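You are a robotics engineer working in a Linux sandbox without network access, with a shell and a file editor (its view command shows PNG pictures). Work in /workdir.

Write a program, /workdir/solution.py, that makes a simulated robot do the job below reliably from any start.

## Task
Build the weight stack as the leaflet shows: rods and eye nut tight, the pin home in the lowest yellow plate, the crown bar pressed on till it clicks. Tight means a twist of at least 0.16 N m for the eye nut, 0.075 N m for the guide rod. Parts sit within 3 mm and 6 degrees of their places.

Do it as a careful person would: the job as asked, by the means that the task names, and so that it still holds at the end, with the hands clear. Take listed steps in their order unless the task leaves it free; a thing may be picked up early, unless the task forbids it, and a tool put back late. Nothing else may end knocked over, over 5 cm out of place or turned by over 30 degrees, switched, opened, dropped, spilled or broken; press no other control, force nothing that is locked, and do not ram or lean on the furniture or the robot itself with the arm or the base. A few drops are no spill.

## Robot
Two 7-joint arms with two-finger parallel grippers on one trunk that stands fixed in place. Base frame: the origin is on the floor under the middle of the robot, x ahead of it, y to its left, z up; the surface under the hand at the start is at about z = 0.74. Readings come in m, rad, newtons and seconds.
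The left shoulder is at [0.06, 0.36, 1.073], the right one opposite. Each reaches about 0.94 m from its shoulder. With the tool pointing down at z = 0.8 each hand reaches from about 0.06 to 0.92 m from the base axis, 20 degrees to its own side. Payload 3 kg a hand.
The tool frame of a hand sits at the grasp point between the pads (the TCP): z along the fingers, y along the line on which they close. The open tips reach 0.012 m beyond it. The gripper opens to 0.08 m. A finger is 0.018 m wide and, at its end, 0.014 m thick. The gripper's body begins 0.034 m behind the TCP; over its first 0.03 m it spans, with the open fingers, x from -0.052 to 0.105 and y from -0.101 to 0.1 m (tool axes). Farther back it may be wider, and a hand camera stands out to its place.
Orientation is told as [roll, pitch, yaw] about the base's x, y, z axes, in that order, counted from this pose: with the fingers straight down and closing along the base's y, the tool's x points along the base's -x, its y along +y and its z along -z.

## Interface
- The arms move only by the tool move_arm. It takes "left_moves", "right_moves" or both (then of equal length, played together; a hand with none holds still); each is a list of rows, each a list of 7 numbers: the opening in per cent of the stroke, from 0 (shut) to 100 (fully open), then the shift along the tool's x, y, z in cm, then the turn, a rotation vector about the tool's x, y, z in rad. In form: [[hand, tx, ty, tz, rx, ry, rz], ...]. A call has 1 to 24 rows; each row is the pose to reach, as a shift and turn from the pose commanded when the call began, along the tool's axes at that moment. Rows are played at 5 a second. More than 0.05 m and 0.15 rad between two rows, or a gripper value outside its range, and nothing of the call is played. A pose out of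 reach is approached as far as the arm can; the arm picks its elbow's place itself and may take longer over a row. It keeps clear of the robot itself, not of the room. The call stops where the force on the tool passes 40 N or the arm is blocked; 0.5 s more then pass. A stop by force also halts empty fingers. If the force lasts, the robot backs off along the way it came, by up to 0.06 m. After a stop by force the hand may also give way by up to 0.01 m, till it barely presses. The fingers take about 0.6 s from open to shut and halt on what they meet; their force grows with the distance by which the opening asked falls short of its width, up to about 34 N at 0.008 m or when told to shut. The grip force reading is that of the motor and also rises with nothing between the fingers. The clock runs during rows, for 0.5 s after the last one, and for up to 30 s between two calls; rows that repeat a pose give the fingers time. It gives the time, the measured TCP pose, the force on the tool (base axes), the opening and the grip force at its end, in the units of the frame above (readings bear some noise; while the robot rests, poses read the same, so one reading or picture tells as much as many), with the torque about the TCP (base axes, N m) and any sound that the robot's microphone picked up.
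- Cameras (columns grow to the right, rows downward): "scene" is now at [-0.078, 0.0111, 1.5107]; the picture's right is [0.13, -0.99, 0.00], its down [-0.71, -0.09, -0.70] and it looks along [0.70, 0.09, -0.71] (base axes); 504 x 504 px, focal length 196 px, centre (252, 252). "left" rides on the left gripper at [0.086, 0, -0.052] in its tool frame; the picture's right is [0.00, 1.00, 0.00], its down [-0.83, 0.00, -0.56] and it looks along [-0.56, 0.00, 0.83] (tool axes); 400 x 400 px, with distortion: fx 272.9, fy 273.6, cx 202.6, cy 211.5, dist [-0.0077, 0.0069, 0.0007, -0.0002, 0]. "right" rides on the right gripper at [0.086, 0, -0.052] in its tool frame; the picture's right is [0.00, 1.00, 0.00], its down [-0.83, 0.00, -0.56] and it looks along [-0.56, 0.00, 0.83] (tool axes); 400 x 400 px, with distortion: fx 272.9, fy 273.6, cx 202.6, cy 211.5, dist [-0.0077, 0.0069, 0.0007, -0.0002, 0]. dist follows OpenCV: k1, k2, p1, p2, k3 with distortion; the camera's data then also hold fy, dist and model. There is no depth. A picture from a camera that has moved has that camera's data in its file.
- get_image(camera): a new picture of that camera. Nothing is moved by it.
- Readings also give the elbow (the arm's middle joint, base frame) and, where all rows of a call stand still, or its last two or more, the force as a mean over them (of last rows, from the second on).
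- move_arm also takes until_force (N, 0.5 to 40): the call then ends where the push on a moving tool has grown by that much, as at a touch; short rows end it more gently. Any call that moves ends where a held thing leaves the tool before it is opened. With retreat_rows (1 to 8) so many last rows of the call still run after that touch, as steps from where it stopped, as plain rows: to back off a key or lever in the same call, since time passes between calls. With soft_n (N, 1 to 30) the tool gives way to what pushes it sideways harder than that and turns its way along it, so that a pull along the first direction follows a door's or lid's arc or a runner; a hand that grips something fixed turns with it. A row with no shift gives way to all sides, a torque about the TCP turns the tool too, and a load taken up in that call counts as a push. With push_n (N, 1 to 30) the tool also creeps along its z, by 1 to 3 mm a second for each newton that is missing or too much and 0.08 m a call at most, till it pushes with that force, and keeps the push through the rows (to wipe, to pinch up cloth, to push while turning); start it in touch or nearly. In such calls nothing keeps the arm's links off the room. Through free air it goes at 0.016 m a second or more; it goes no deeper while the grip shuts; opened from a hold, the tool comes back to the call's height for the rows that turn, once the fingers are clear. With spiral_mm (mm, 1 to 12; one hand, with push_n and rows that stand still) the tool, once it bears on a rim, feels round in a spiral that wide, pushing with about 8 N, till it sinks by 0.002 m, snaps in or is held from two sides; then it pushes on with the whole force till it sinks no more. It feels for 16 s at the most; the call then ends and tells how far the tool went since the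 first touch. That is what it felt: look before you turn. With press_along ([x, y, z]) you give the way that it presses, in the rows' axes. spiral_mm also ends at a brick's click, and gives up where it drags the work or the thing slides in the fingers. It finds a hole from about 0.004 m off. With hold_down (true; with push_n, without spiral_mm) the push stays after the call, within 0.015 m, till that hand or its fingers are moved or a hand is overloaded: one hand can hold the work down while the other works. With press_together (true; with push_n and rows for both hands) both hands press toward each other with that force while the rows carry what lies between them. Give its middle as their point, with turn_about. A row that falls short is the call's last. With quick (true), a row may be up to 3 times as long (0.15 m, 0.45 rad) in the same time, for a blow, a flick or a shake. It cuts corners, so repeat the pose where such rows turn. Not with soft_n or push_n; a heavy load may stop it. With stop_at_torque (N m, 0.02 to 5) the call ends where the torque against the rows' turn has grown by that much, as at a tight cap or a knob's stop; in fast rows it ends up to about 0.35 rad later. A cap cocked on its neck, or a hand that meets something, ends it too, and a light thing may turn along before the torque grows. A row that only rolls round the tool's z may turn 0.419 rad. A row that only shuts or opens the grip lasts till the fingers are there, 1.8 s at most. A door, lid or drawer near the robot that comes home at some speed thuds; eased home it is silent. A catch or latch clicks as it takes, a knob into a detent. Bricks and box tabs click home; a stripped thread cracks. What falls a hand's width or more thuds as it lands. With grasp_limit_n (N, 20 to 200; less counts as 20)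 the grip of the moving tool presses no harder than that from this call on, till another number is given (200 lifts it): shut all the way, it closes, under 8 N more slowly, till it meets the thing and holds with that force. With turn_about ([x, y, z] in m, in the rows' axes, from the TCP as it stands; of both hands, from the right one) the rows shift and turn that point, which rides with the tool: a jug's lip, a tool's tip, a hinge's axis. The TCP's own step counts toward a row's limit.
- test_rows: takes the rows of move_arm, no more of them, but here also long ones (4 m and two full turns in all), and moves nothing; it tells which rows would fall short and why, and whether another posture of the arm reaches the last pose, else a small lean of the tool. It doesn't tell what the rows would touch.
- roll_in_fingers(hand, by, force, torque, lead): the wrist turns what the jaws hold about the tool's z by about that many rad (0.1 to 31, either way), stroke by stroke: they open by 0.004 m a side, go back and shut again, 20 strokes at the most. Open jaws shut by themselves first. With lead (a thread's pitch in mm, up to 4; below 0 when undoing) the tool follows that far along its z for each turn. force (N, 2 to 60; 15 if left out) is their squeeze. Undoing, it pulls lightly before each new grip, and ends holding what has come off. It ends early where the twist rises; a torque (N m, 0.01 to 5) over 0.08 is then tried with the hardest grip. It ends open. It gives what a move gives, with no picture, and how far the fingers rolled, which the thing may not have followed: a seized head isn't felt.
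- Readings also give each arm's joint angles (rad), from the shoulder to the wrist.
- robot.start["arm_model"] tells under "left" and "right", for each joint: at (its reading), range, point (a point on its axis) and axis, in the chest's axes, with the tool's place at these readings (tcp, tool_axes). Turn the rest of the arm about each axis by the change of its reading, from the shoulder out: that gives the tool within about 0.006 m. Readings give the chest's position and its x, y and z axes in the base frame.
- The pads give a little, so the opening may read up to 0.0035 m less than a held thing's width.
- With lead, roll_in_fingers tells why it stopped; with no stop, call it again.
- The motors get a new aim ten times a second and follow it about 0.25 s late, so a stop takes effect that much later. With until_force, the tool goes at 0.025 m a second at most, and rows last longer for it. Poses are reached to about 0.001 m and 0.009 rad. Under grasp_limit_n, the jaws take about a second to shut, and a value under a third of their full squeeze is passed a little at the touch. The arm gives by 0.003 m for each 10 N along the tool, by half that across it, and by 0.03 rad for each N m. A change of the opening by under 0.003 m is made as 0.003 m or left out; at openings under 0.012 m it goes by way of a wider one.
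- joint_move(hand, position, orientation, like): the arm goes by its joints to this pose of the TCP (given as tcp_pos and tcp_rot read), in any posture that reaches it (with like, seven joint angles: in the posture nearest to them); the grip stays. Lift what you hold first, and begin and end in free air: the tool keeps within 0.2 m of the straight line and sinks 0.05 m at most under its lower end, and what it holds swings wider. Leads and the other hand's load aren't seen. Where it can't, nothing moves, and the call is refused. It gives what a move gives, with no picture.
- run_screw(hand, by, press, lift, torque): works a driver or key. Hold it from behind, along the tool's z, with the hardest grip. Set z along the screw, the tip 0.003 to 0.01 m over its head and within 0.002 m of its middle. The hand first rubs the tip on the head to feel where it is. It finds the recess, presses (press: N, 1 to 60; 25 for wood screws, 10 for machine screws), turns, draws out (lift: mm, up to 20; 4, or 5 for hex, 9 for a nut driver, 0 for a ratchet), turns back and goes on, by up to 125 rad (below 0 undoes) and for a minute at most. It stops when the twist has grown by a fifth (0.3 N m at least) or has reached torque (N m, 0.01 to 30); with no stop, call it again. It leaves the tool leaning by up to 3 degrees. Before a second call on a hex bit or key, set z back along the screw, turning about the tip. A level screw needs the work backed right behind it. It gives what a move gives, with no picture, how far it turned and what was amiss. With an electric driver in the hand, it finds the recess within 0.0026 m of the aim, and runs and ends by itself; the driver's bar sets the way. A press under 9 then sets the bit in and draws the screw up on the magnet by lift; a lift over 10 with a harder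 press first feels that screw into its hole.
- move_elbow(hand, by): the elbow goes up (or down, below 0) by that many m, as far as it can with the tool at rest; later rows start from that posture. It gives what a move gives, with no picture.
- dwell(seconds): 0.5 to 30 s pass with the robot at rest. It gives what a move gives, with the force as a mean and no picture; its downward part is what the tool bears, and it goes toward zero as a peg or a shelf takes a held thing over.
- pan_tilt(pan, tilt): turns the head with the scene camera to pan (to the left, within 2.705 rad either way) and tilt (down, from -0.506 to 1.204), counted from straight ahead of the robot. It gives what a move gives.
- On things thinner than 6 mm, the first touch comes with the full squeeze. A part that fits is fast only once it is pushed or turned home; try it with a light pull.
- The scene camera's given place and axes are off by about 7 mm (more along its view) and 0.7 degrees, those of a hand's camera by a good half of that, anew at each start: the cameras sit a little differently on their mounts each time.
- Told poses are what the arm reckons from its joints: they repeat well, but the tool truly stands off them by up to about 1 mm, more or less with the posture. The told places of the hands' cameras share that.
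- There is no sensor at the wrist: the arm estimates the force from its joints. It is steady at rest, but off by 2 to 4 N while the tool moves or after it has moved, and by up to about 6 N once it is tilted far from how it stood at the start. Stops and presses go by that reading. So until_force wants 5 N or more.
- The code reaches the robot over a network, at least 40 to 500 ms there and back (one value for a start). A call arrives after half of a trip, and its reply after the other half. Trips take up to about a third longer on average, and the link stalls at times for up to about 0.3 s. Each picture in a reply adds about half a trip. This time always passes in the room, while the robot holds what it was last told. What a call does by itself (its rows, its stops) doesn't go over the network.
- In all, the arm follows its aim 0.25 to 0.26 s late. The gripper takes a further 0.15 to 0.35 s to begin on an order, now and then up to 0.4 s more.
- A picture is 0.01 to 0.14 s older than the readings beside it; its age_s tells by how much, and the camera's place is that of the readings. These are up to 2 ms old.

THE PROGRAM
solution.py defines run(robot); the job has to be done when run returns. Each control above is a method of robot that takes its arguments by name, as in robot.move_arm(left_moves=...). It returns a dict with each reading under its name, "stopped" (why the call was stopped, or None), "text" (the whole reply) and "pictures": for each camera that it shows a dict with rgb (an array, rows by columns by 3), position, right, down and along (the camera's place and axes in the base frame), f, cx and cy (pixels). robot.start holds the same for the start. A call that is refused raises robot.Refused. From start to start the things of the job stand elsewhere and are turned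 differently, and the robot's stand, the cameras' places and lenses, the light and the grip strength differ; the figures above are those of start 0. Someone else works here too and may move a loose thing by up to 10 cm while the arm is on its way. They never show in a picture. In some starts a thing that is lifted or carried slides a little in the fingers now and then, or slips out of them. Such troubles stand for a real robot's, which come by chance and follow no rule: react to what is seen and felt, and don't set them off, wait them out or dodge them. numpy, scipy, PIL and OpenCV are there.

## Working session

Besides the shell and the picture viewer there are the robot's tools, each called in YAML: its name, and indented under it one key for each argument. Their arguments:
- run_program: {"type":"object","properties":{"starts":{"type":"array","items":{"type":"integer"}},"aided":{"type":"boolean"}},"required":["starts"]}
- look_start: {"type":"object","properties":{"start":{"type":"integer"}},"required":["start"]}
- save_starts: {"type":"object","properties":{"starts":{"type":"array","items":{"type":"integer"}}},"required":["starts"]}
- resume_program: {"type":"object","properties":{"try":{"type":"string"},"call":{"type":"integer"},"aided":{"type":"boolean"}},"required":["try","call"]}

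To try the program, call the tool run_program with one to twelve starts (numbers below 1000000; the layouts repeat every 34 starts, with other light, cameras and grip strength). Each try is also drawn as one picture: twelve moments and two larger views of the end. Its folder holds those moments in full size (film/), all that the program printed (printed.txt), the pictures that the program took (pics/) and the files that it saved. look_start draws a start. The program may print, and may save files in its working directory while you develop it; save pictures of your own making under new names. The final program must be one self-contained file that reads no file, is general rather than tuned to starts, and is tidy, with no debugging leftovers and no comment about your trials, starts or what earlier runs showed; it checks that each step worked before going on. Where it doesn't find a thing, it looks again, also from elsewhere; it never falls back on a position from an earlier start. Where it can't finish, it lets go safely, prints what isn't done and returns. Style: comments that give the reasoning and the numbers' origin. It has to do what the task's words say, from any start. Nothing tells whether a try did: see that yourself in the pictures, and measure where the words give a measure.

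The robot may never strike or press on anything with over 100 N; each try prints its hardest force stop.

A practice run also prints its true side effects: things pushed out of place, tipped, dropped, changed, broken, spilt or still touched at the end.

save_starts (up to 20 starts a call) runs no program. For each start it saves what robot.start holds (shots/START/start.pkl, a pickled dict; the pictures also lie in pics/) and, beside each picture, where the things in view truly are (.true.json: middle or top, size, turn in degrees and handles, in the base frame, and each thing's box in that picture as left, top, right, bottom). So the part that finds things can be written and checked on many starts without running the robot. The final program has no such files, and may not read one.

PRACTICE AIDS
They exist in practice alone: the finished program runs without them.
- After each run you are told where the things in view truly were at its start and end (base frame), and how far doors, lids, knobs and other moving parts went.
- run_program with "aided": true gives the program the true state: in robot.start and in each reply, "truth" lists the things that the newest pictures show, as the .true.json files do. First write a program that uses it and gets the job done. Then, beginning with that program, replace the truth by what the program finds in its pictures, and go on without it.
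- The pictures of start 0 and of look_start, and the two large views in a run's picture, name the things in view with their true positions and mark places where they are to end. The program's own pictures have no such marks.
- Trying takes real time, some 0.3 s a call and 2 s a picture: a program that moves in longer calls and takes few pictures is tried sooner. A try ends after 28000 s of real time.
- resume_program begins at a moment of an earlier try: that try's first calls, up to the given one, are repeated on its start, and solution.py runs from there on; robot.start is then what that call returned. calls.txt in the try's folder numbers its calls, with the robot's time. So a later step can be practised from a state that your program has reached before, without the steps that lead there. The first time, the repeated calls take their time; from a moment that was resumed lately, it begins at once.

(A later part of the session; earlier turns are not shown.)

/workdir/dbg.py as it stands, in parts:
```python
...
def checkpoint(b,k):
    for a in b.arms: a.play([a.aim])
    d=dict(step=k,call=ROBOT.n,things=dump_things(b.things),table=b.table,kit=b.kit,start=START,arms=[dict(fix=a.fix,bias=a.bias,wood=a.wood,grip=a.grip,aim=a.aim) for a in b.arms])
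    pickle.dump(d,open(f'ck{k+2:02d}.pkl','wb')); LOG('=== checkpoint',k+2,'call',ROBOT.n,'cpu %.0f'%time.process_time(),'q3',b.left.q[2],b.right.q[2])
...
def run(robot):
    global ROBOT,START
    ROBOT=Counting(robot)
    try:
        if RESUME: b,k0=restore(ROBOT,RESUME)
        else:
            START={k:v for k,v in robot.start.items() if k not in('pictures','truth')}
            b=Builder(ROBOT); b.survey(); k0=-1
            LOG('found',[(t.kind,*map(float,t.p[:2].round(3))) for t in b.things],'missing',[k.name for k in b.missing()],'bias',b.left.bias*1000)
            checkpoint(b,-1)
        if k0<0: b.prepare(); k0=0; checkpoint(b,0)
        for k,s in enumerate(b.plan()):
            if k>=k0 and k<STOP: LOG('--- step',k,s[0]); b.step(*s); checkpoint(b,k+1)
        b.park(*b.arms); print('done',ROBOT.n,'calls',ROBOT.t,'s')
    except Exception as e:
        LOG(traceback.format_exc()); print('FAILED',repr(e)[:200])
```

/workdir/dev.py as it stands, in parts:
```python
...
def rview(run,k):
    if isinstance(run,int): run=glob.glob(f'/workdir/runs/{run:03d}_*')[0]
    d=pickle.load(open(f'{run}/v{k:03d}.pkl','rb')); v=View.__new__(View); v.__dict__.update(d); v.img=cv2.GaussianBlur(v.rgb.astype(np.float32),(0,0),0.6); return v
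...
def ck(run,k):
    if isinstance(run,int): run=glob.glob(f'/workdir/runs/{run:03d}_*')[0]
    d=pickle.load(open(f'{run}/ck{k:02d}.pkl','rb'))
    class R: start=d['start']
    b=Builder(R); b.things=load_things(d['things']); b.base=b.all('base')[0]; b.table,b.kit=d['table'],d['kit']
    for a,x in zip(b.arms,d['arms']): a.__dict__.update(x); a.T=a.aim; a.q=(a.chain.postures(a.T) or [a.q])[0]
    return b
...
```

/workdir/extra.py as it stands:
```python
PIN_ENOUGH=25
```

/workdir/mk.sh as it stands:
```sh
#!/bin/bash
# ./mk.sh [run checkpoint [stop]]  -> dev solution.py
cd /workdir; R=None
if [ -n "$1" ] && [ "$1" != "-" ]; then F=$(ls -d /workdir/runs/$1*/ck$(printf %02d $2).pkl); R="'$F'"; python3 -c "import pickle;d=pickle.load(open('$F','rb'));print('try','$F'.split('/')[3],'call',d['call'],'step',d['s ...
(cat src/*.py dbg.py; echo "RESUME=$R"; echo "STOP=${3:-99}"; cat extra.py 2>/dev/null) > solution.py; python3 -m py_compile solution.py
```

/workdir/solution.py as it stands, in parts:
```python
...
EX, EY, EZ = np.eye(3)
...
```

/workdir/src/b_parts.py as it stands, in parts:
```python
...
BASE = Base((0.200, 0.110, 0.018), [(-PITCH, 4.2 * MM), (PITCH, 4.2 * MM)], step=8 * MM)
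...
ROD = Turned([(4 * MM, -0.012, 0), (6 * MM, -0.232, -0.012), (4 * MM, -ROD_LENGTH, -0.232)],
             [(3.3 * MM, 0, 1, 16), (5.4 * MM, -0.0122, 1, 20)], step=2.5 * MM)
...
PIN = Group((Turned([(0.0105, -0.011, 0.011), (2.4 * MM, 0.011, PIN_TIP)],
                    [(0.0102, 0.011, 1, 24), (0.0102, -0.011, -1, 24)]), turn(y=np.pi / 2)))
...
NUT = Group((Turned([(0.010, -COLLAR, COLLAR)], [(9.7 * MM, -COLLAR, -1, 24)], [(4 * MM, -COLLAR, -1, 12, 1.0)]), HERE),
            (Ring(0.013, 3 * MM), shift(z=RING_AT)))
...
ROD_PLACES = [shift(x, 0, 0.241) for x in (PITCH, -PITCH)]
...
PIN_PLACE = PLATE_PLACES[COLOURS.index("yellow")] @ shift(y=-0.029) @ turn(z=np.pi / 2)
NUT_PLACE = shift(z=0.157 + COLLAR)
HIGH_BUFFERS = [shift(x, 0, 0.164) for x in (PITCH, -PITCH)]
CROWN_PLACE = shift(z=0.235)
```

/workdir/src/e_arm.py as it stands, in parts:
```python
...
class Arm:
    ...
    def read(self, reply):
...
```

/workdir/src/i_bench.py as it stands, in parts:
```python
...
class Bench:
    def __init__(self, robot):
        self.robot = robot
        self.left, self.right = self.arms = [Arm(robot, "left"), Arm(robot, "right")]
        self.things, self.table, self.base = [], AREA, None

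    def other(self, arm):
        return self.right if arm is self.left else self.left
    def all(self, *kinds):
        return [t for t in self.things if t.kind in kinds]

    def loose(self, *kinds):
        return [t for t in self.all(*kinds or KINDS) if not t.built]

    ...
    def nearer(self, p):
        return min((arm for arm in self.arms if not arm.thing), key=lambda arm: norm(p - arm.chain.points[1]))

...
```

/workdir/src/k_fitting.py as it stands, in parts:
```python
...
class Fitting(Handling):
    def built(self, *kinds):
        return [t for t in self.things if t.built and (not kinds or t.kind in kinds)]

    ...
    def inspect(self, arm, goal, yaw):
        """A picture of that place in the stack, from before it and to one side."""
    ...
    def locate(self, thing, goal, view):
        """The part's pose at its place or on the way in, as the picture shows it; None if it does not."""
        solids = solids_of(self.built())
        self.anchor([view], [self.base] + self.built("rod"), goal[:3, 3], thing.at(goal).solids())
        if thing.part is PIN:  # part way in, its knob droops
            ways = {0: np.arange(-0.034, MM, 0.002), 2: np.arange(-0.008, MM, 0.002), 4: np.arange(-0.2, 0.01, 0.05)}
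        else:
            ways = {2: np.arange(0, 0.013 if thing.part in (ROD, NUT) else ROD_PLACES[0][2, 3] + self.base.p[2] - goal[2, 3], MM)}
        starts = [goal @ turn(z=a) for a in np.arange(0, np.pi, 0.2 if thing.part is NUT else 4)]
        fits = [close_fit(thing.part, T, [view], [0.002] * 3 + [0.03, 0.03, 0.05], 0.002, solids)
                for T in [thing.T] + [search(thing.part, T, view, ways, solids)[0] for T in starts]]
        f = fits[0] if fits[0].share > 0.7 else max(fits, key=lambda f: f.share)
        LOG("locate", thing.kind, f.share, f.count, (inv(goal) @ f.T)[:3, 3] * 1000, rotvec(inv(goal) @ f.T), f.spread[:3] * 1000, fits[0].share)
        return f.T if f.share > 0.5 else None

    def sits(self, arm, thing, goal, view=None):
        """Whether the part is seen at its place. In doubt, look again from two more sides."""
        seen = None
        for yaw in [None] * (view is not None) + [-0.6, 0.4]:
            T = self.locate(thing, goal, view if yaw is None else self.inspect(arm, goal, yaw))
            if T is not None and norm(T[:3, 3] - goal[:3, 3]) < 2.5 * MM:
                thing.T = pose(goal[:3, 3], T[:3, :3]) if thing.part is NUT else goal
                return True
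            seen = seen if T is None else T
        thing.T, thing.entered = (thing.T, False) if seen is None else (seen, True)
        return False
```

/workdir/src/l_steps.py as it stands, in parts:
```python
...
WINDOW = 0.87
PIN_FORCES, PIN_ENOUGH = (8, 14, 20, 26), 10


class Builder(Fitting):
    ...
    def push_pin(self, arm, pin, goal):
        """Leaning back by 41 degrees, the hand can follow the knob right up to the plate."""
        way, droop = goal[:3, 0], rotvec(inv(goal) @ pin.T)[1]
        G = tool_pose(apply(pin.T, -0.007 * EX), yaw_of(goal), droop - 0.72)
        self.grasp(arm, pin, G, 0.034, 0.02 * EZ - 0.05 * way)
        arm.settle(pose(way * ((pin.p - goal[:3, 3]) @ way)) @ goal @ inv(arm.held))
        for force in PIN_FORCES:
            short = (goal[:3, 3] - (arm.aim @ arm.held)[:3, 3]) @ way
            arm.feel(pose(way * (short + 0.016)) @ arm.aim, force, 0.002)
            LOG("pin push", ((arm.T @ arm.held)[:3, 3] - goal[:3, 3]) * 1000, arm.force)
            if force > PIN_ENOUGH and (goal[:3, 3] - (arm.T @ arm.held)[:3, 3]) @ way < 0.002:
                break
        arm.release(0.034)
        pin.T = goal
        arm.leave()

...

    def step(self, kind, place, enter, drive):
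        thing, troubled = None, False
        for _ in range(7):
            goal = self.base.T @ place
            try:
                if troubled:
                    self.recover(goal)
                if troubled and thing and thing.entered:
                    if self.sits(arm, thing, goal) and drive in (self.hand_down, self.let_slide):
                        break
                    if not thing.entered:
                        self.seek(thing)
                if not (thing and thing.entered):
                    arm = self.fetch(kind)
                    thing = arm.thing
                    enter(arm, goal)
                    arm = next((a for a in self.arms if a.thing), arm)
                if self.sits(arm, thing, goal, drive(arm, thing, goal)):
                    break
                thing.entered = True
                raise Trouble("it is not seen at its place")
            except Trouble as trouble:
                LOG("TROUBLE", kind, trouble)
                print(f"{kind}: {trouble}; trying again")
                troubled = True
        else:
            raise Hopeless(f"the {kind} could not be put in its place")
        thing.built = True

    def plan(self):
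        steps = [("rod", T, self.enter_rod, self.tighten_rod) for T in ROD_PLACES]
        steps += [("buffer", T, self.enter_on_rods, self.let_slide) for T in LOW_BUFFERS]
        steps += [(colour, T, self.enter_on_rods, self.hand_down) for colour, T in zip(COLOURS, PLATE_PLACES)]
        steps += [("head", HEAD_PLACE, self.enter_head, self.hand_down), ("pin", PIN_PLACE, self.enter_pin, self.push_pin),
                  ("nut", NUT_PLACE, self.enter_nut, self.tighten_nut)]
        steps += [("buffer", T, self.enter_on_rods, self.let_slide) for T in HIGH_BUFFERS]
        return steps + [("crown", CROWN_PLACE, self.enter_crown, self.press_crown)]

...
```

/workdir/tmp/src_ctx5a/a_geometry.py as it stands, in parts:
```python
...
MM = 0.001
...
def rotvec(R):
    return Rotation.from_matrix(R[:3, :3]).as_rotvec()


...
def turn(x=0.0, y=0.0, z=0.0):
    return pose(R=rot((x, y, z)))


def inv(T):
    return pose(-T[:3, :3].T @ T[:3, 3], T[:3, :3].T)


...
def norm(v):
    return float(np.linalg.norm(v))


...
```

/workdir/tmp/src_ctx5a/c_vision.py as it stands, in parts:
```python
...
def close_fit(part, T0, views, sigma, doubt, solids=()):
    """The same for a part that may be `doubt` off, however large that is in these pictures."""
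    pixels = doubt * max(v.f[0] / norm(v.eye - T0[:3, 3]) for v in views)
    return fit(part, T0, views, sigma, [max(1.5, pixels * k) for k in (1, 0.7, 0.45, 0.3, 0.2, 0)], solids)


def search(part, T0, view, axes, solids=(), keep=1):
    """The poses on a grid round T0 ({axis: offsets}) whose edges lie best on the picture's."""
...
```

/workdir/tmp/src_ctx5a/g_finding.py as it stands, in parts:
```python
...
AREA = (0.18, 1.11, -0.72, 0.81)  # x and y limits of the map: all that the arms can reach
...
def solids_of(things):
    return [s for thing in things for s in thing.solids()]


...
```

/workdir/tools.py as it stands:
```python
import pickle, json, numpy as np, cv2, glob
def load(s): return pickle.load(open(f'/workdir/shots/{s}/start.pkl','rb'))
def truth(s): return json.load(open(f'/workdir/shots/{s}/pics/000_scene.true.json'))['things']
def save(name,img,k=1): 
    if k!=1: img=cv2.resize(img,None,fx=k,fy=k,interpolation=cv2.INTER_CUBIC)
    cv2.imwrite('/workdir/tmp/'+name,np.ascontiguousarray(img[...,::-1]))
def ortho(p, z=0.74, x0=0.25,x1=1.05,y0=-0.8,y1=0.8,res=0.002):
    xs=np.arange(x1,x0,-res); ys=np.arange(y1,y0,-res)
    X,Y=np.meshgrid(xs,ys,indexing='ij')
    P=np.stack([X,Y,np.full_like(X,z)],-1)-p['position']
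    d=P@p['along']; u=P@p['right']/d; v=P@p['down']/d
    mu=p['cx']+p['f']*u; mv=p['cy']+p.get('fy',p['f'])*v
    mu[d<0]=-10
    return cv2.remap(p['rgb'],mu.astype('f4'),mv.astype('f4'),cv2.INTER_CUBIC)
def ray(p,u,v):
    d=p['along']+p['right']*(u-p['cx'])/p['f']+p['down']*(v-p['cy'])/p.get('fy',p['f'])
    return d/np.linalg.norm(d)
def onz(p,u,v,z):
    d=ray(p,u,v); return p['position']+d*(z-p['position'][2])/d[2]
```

View /workdir/tmp/a.png

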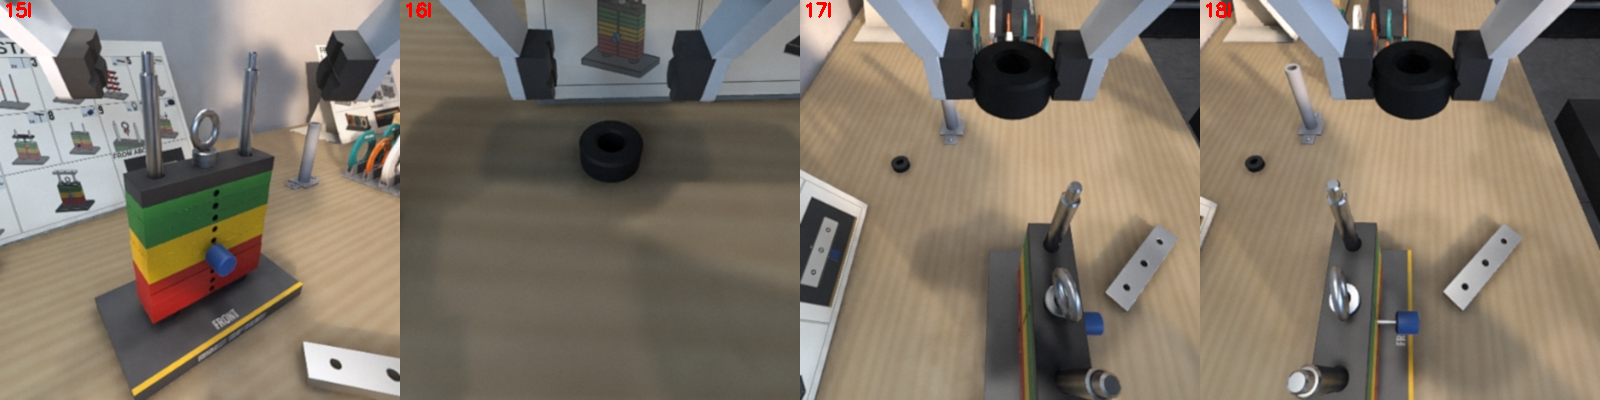

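```bash
cd /workdir && cat > tmp/q1.py <<'E'
exec(open('/workdir/dev.py').read())
b=ck(34,19); goal=b.base.T@PIN_PLACE
print([(t.kind,t.p) for t in b.loose()])
for run,ks in((34,(3,4,11,12,13,14,15,17,18,19,21,22,23,27)),):
  for k in ks:
    v=rview(run,k)
    so=solids_of(t for t in b.built() if t.part is not PIN)
    f0=close_fit(BASE,b.base.T,[v],[0.002]*3+[0.002,0.002,0.01],0.003,so)
    v.cam=b.base.T@inv(f0.T)@v.cam
    T=search(PIN,goal,v,{0:np.arange(-0.034,0.003,0.001),4:np.arange(-.2,.01,.04)},so)[0]
    f=close_fit(PIN,T,[v],[0.003,0.0005,0.002,0,0.05,0.02],0.002,so)
    print(k,round(f0.share,2),round(f.share,2),f.count,(inv(goal)@f.T)[:3,3]*1000,rotvec(inv(goal)@f.T),'tcp',v.T[:3,3])
E
python3 tmp/q1.py; cat src/d_kinematics.py | sed -n 85,157p
```

```text
[('buffer', array([ 0.7731, -0.2961,  0.747 ])), ('buffer', array([0.7468, 0.1627, 0.747 ])), ('crown', array([ 0.405 , -0.1242,  0.746 ]))]
3 0.76 0.92 26 [-0.4479  0.407  -0.3347] [-0.     -0.0016 -0.0009] tcp [ 0.469  -0.0796  0.9096]
4 0.79 1.0 25 [ 2.6673  0.5516 -2.2984] [-0.0015 -0.1214  0.0151] tcp [ 0.4621 -0.0082  0.9094]
11 0.88 1.0 27 [-0.0962  0.046  -1.2099] [-0.     -0.0265 -0.0115] tcp [0.4674 0.0235 0.9879]
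12 0.79 1.0 26 [-1.0109  0.3689  0.3689] [ 0.      0.0155 -0.0058] tcp [ 0.4567 -0.0831  0.9872]
13 0.86 1.0 27 [-0.1192 -0.043  -1.2562] [ 0.0001 -0.0384 -0.0044] tcp [0.4672 0.0226 0.9875]
14 0.79 1.0 26 [-1.1508  0.2803  0.5291] [ 0.0002 -0.0054 -0.011 ] tcp [ 0.4564 -0.0833  0.9872]
15 0.89 1.0 27 [-0.1258 -0.0022 -1.3484] [ 0.0001 -0.0432 -0.0065] tcp [0.4679 0.0231 0.988 ]
17 0.92 0.0 0 [0. 0. 0.] [0. 0. 0.] tcp [ 0.5994 -0.0845  1.0623]
18 0.88 0.75 48 [-17.2168   0.0792  -2.4913] [-0.0009 -0.0247  0.0152] tcp [ 0.5196 -0.0851  1.0624]
19 0.91 0.7 44 [-18.2699   0.3106  -1.0221] [-0.0006 -0.0572  0.0105] tcp [ 0.4675 -0.0211  0.9871]
21 0.88 0.6 47 [-15.5631  -0.0583  -1.3211] [-0.0031 -0.2565  0.0311] tcp [0.5192 0.0057 1.062 ]
22 1.0 0.0 0 [0. 0. 0.] [0. 0. 0.] tcp [0.599  0.0052 1.0619]
23 0.88 0.65 46 [-17.24    -0.3166  -2.7142] [-0.0018 -0.1236  0.0302] tcp [ 0.4678 -0.0572  0.9878]
27 0.96 0.8 46 [-17.2904  -0.0622  -3.9023] [ 0.0002 -0.1993 -0.0026] tcp [ 0.443  -0.1208  1.0525]
                (wrist, p - 0.207 * z, 0.055, 0.012),
                (p - 0.245 * z, p - 0.135 * z, 0.047, 0.008),
                (apply(T, (0.03, 0, -0.085)), apply(T, (0.08, 0, -0.06)), 0.008, 0.006)]
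        return np.array([[*a, *b, r, c] for a, b, r, c in rows]), T


JOINT_MARGIN = 0.08
STRETCHED = 0.56  # the elbow's angle below which the robot lets rows fall short (0.46), with a margin


def hand_boxes(opening):
    """The gripper as rows (middle, half size, wanted clearance) in the tool's frame."""
    rows = [(0, 0, -0.092, 0.029, 0.103, 0.058, 0.006),  # body
            (-0.040, 0, -0.061, 0.012, 0.018, 0.018, 0.005),  # the small box on its back
            (0.086, 0, -0.0525, 0.019, 0.016, 0.0185, 0.006)]  # camera
    for s in (-1, 1):
        rows += [(0, s * (opening / 2 + 0.007), 0.0015, 0.009, 0.007, 0.0105, 0.002),
                 (0, s * (opening / 2 + 0.016), -0.0215, 0.0105, 0.011, 0.0125, 0.002)]
    return np.array(rows)


CORNERS = np.array(list(itertools.product((-1, 1), repeat=3)))


def cloud(solids, step=0.006):
    """Rows (point, radius) that stand for the solids' surfaces."""
    out = [np.zeros((0, 4))]
    for solid in solids:
        half, radius = solid.half, 0.0
        if solid.round and half[2] > half[0]:
            radius, n = half[0], int(2 * half[2] / step) + 2
            points = np.linspace(-1, 1, n)[:, None] * (half[2] - 0.7 * radius) * EZ
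        else:
            axes = [np.linspace(-h, h, int(np.ceil(2 * h / step)) + 1) for h in half]
            points = np.stack(np.meshgrid(*axes), -1).reshape(-1, 3)
            points = points[(np.abs(points) > half - 1e-6).any(1)]
            if solid.round:
                points[:, :2] *= np.minimum(1, half[0] / np.hypot(points[:, 0], points[:, 1]).clip(1e-9))[:, None]
        out.append(np.column_stack([apply(solid.T, points), np.full(len(points), radius)]))
    return np.vstack(out)


def hand_clearance(T, opening, points, table, load=()):
    """By how much the gripper at T and its load keep more than the wanted distance from things."""
    boxes = hand_boxes(opening)
    lowest = T[2, 3] + boxes[:, :3] @ T[2, :3] - boxes[:, 3:6] @ np.abs(T[2, :3])
    least = (lowest - table - np.where(boxes[:, 6] > 0.002, boxes[:, 6], 0)).min()
    local = (points[:, :3] - T[:3, 3]) @ T[:3, :3]
    near = (np.abs(local - (0.025, 0, -0.06)) < np.array([0.11, 0.135, 0.12]) + points[:, 3:]).all(1)
    if near.any():
        d = np.abs(local[near, None] - boxes[:, :3]) - boxes[:, 3:6]
        d = np.linalg.norm(np.maximum(d, 0), axis=-1) + np.minimum(d.max(-1), 0)
        least = min(least, (d - boxes[:, 6] - points[near, 3:]).min())
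    for solid in load:
        near = (np.abs(local - solid.T[:3, 3]) < norm(solid.half) + 0.04).all(1)
        if near.any():
            least = min(least, (solid.distance(local[near]) - points[near, 3]).min() - 0.008)
        placed = T @ solid.T
        least = min(least, placed[2, 3] - solid.half @ np.abs(placed[2, :3]) - table - 0.008)
    return float(least)


def link_clearance(capsules, points, table):
    a, b, need = capsules[:, :3], capsules[:, 3:6], capsules[:, 6] + capsules[:, 7]
    least = (np.minimum(a[:, 2], b[:, 2]) - need - table).min()
    for k in range(len(capsules)):
        low, high = np.minimum(a[k], b[k]) - need[k] - 0.03, np.maximum(a[k], b[k]) + need[k] + 0.03
        near = points[((points[:, :3] > low - points[:, 3:]) & (points[:, :3] < high + points[:, 3:])).all(1)]
        if len(near):
            d, along = near[:, :3] - a[k], b[k] - a[k]
            t = np.clip(d @ along / (along @ along), 0, 1)
            least = min(least, (np.linalg.norm(d - t[:, None] * along, axis=1) - near[:, 3]).min() - need[k])
    return float(least)
```

```bash
cd /workdir && rm -f extra.py && df -h /workdir | tail -1 && du -sh runs && python3 - <<'E'
import re
p='src/k_fitting.py'; s=open(p).read()
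old=s[s.index("        if thing.part is PIN:  # part way in"):s.index("        f = fits[0] if fits[0].share > 0.7")]
new='''        # Its hole or its rods leave the part one way to go, so a single picture tells how far it is.
        if thing.part is PIN:  # part way in, its knob droops
            ways = {0: np.arange(-0.034, MM, 0.002), 2: np.arange(-0.008, MM, 0.002), 4: np.arange(-0.2, 0.01, 0.05)}
            play = (0.003, 0.5 * MM, 0.7 * MM, 0, 0.05, 0.02)
        else:
            ways = {2: np.arange(0, 0.013 if thing.part in (ROD, NUT) else ROD_PLACES[0][2, 3] + self.base.p[2] - goal[2, 3], MM)}
            play = (0.4 * MM, 0.4 * MM, 0.003, 0.01, 0.02, 0.1 if thing.part is NUT else 0.01)
        starts = [goal @ turn(z=a) for a in np.arange(0, np.pi, 0.2 if thing.part is NUT else 4)]
        fits = [close_fit(thing.part, T, [view], play, 0.002, solids)
                for T in [thing.T] + [search(thing.part, T, view, ways, solids)[0] for T in starts]]
'''
s=s.replace(old,new)
s=s.replace('''            T = self.locate(thing, goal, view if yaw is None else self.inspect(arm, goal, yaw))
''','''            self.latest = view if yaw is None else self.inspect(arm, goal, yaw)
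            T = self.locate(thing, goal, self.latest)
''')
open(p,'w').write(s)
p='src/l_steps.py'; s=open(p).read()
s=s.replace('''PIN_FORCES, PIN_ENOUGH = (8, 14, 20, 26), 10
''','')
s=s.replace("for force in PIN_FORCES:","for force in (8, 14, 20, 26):").replace("force > PIN_ENOUGH","force > 8")
s=s.replace('''    def step(self, kind, place, enter, drive):
        thing, troubled = None, False
''','''    def step(self, kind, place, enter, drive, thing=None):
        """Build in a part of this kind, or go on with the given one."""
        arm, troubled = self.nearer(self.base.p), thing is not None
''')
s=s.replace('''    def plan(self):''','''    def keep_pin_home(self):
        """Nothing holds the pin in its hole, so it is looked at again in each later picture of the stack."""
        goal = self.base.T @ PIN_PLACE
        for pin in self.built("pin"):
            pin.built = False
            try:
                pin.built = self.sits(self.nearer(pin.p), pin, goal, self.latest)
            except Trouble as trouble:
                print(f"looking at the pin: {trouble}")
            if not pin.built:
                print("the pin is not seen home any more")
                pin.entered = True
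                self.step("pin", PIN_PLACE, self.enter_pin, self.push_pin, pin)

    def plan(self):''')
open(p,'w').write(s)
p='src/i_bench.py'; s=open(p).read()
s=s.replace('''        self.things, self.table, self.base = [], AREA, None
''','''        self.things, self.table, self.base = [], AREA, None
        self.latest = None  # the newest picture of the stack
''')
open(p,'w').write(s)
p='dbg.py'; s=open(p).read()
s=s.replace("b.step(*s); checkpoint(b,k+1)","b.step(*s); (k>15 and b.keep_pin_home()); checkpoint(b,k+1)")
open(p,'w').write(s)
E
cat > tmp/q2.py <<'E'
exec(open('/workdir/dev.py').read())
b=ck(34,22); 
def test(kind,place,k,n=0):
    goal=b.base.T@place
    t=min(b.all(kind),key=lambda t:norm(t.p-goal[:3,3])); t.built=False; t.T=goal if kind!='nut' else t.T
    print(k,end=' '); b.locate(t,goal,rview(34,k)); t.built=True
import builtins
LOG=lambda *a: a[0]=='locate' and print(*a)
for t in b.all('crown'): t.built=False
for k in (3,4,11,12,13,14,15,19,23,27): test('pin',PIN_PLACE,k)
for k in (3,4,11,12,13,14,15): test('nut',NUT_PLACE,k)
for k in (15,19,23): test('buffer',HIGH_BUFFERS[0],k); test('buffer',HIGH_BUFFERS[1],k)
for k in (23,27): test('crown',CROWN_PLACE,k); b.all('crown')[0].built=False
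E
python3 tmp/q2.py
```

```text
/dev/vda        252G  2.1G   80G   3% /
620M	runs
3 locate pin 0.9230769230769231 26 [-0.5259  0.3774 -0.2762] [ 0.     -0.0004 -0.0007] [0.5185 0.3918 0.3679] 0.9230769230769231
4 locate pin 1.0 26 [ 1.1655  1.0168 -1.4851] [-0.     -0.0301 -0.0062] [0.6334 0.3178 0.4089] 1.0
11 locate pin 1.0 27 [ 0.181   0.8386 -1.3011] [-0.     -0.0315 -0.0129] [0.3956 0.3539 0.4743] 1.0
12 locate pin 1.0 26 [-0.8414  0.4058  0.0305] [ 0.      0.0147 -0.0057] [0.5282 0.2766 0.5516] 1.0
13 locate pin 1.0 27 [ 0.2581  0.8624 -1.3844] [ 0.     -0.0305 -0.0105] [0.3953 0.3552 0.4758] 1.0
14 locate pin 1.0 26 [-0.8813  0.3727  0.0454] [ 0.      0.0175 -0.0069] [0.5262 0.2758 0.5512] 1.0
15 locate pin 1.0 27 [ 0.0641  0.8281 -1.3439] [-0.     -0.0339 -0.0123] [0.3967 0.3541 0.4769] 1.0
19 locate pin 0.7272727272727273 44 [-17.7818   0.2763  -1.9887] [-0.001  -0.0684  0.0128] [0.2953 0.2527 0.5547] 0.3157894736842105
23 locate pin 0.7045454545454546 44 [-16.0716  -0.1753  -4.0708] [-0.0001 -0.0256  0.004 ] [0.3529 0.2421 0.5585] 0.2222222222222222
27 locate pin 0.6739130434782609 46 [-16.2333  -0.0815  -4.4191] [ 0.     -0.0259  0.016 ] [0.3699 0.3209 0.5407] 0.3076923076923077
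3 locate nut 0.6206896551724138 29 [ 0.0194 -0.0104  5.3157] [0.0017 0.0116 0.0976] [0.256  0.3863 0.1133] 0.26666666666666666
4 locate nut 0.5428571428571428 35 [-0.0076  0.0005  1.6453] [-0.0013  0.0031  0.9803] [0.3907 0.1698 0.1808] 0.4444444444444444
11 locate nut 0.8545454545454545 55 [ 0.0707 -0.1146 -1.5217] [0.0091 0.0288 0.2335] [0.3212 0.2974 0.1717] 0.8545454545454545
12 locate nut 0.8214285714285714 56 [ 0.1933 -0.078  -0.9302] [0.0118 0.0199 0.2741] [0.2043 0.3866 0.1648] 0.8214285714285714
13 locate nut 0.8181818181818182 55 [-0.0852 -0.0225 -1.3739] [0.0111 0.0334 0.2473] [0.3172 0.2941 0.1721] 0.8181818181818182
14 locate nut 0.8214285714285714 56 [ 0.1727 -0.0983 -1.1194] [0.0124 0.0191 0.3193] [0.1729 0.3837 0.166 ] 0.8214285714285714
15 locate nut 0.9090909090909091 55 [ 0.0084 -0.0626 -1.3578] [0.0101 0.032  0.2352] [0.3185 0.2889 0.1723] 0.9090909090909091
15 locate buffer 0.3333333333333333 18 [-0.2054  0.1886 -1.7156] [-0.0008  0.0023  0.    ] [0.3694 0.3659 0.3402] 0.3333333333333333
15 locate buffer 0.5 40 [-0.5458  0.3306 26.8218] [-0.0048 -0.0053 -0.    ] [0.1947 0.3549 0.1804] 0.22727272727272727
19 locate buffer 1.0 20 [ 0.1522 -0.0406 -0.1547] [ 0.0008 -0.0071  0.    ] [0.2498 0.3257 0.2088] 1.0
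19 locate buffer 0.35714285714285715 28 [-0.6445  0.0836 44.9844] [ 0.0024  0.0172 -0.    ] [0.1548 0.39   0.1859] 0.058823529411764705
23 locate buffer 0.8181818181818182 22 [ 0.0368  0.0862 -0.1086] [ 0.0011  0.0076 -0.    ] [0.1216 0.3784 0.2513] 0.8181818181818182
23 locate buffer 1.0 21 [ 0.0292  0.1085 -0.0099] [ 0.0012  0.0032 -0.    ] [0.2395 0.3329 0.2095] 1.0
23 locate crown 0.37209302325581395 43 [-0.0001 -0.0187  0.3298] [-0.0002 -0.0099  0.0004] [0.4    0.3957 0.1804] 0.37209302325581395
27 locate crown 0.7890625 128 [-0.6546 -0.221  -0.0408] [0.0233 0.0007 0.0011] [0.2037 0.3318 0.1252] 0.7890625
```

```bash
cd /workdir && python3 - <<'E'
p='src/k_fitting.py'; s=open(p).read()
s=s.replace('''        seen = None
        for yaw in [None]''','''        seen, way = None, goal[:3, 0] if thing.part is PIN else -EZ
        for yaw in [None]''')
s=s.replace("if T is not None and norm(T[:3, 3] - goal[:3, 3]) < 2.5 * MM:","if T is not None and (goal[:3, 3] - T[:3, 3]) @ way < 2 * MM:")
open(p,'w').write(s)
E
./mk.sh && tail -3 solution.py
```

```text
        LOG(traceback.format_exc()); print('FAILED',repr(e)[:200])
RESUME=None
STOP=99
```

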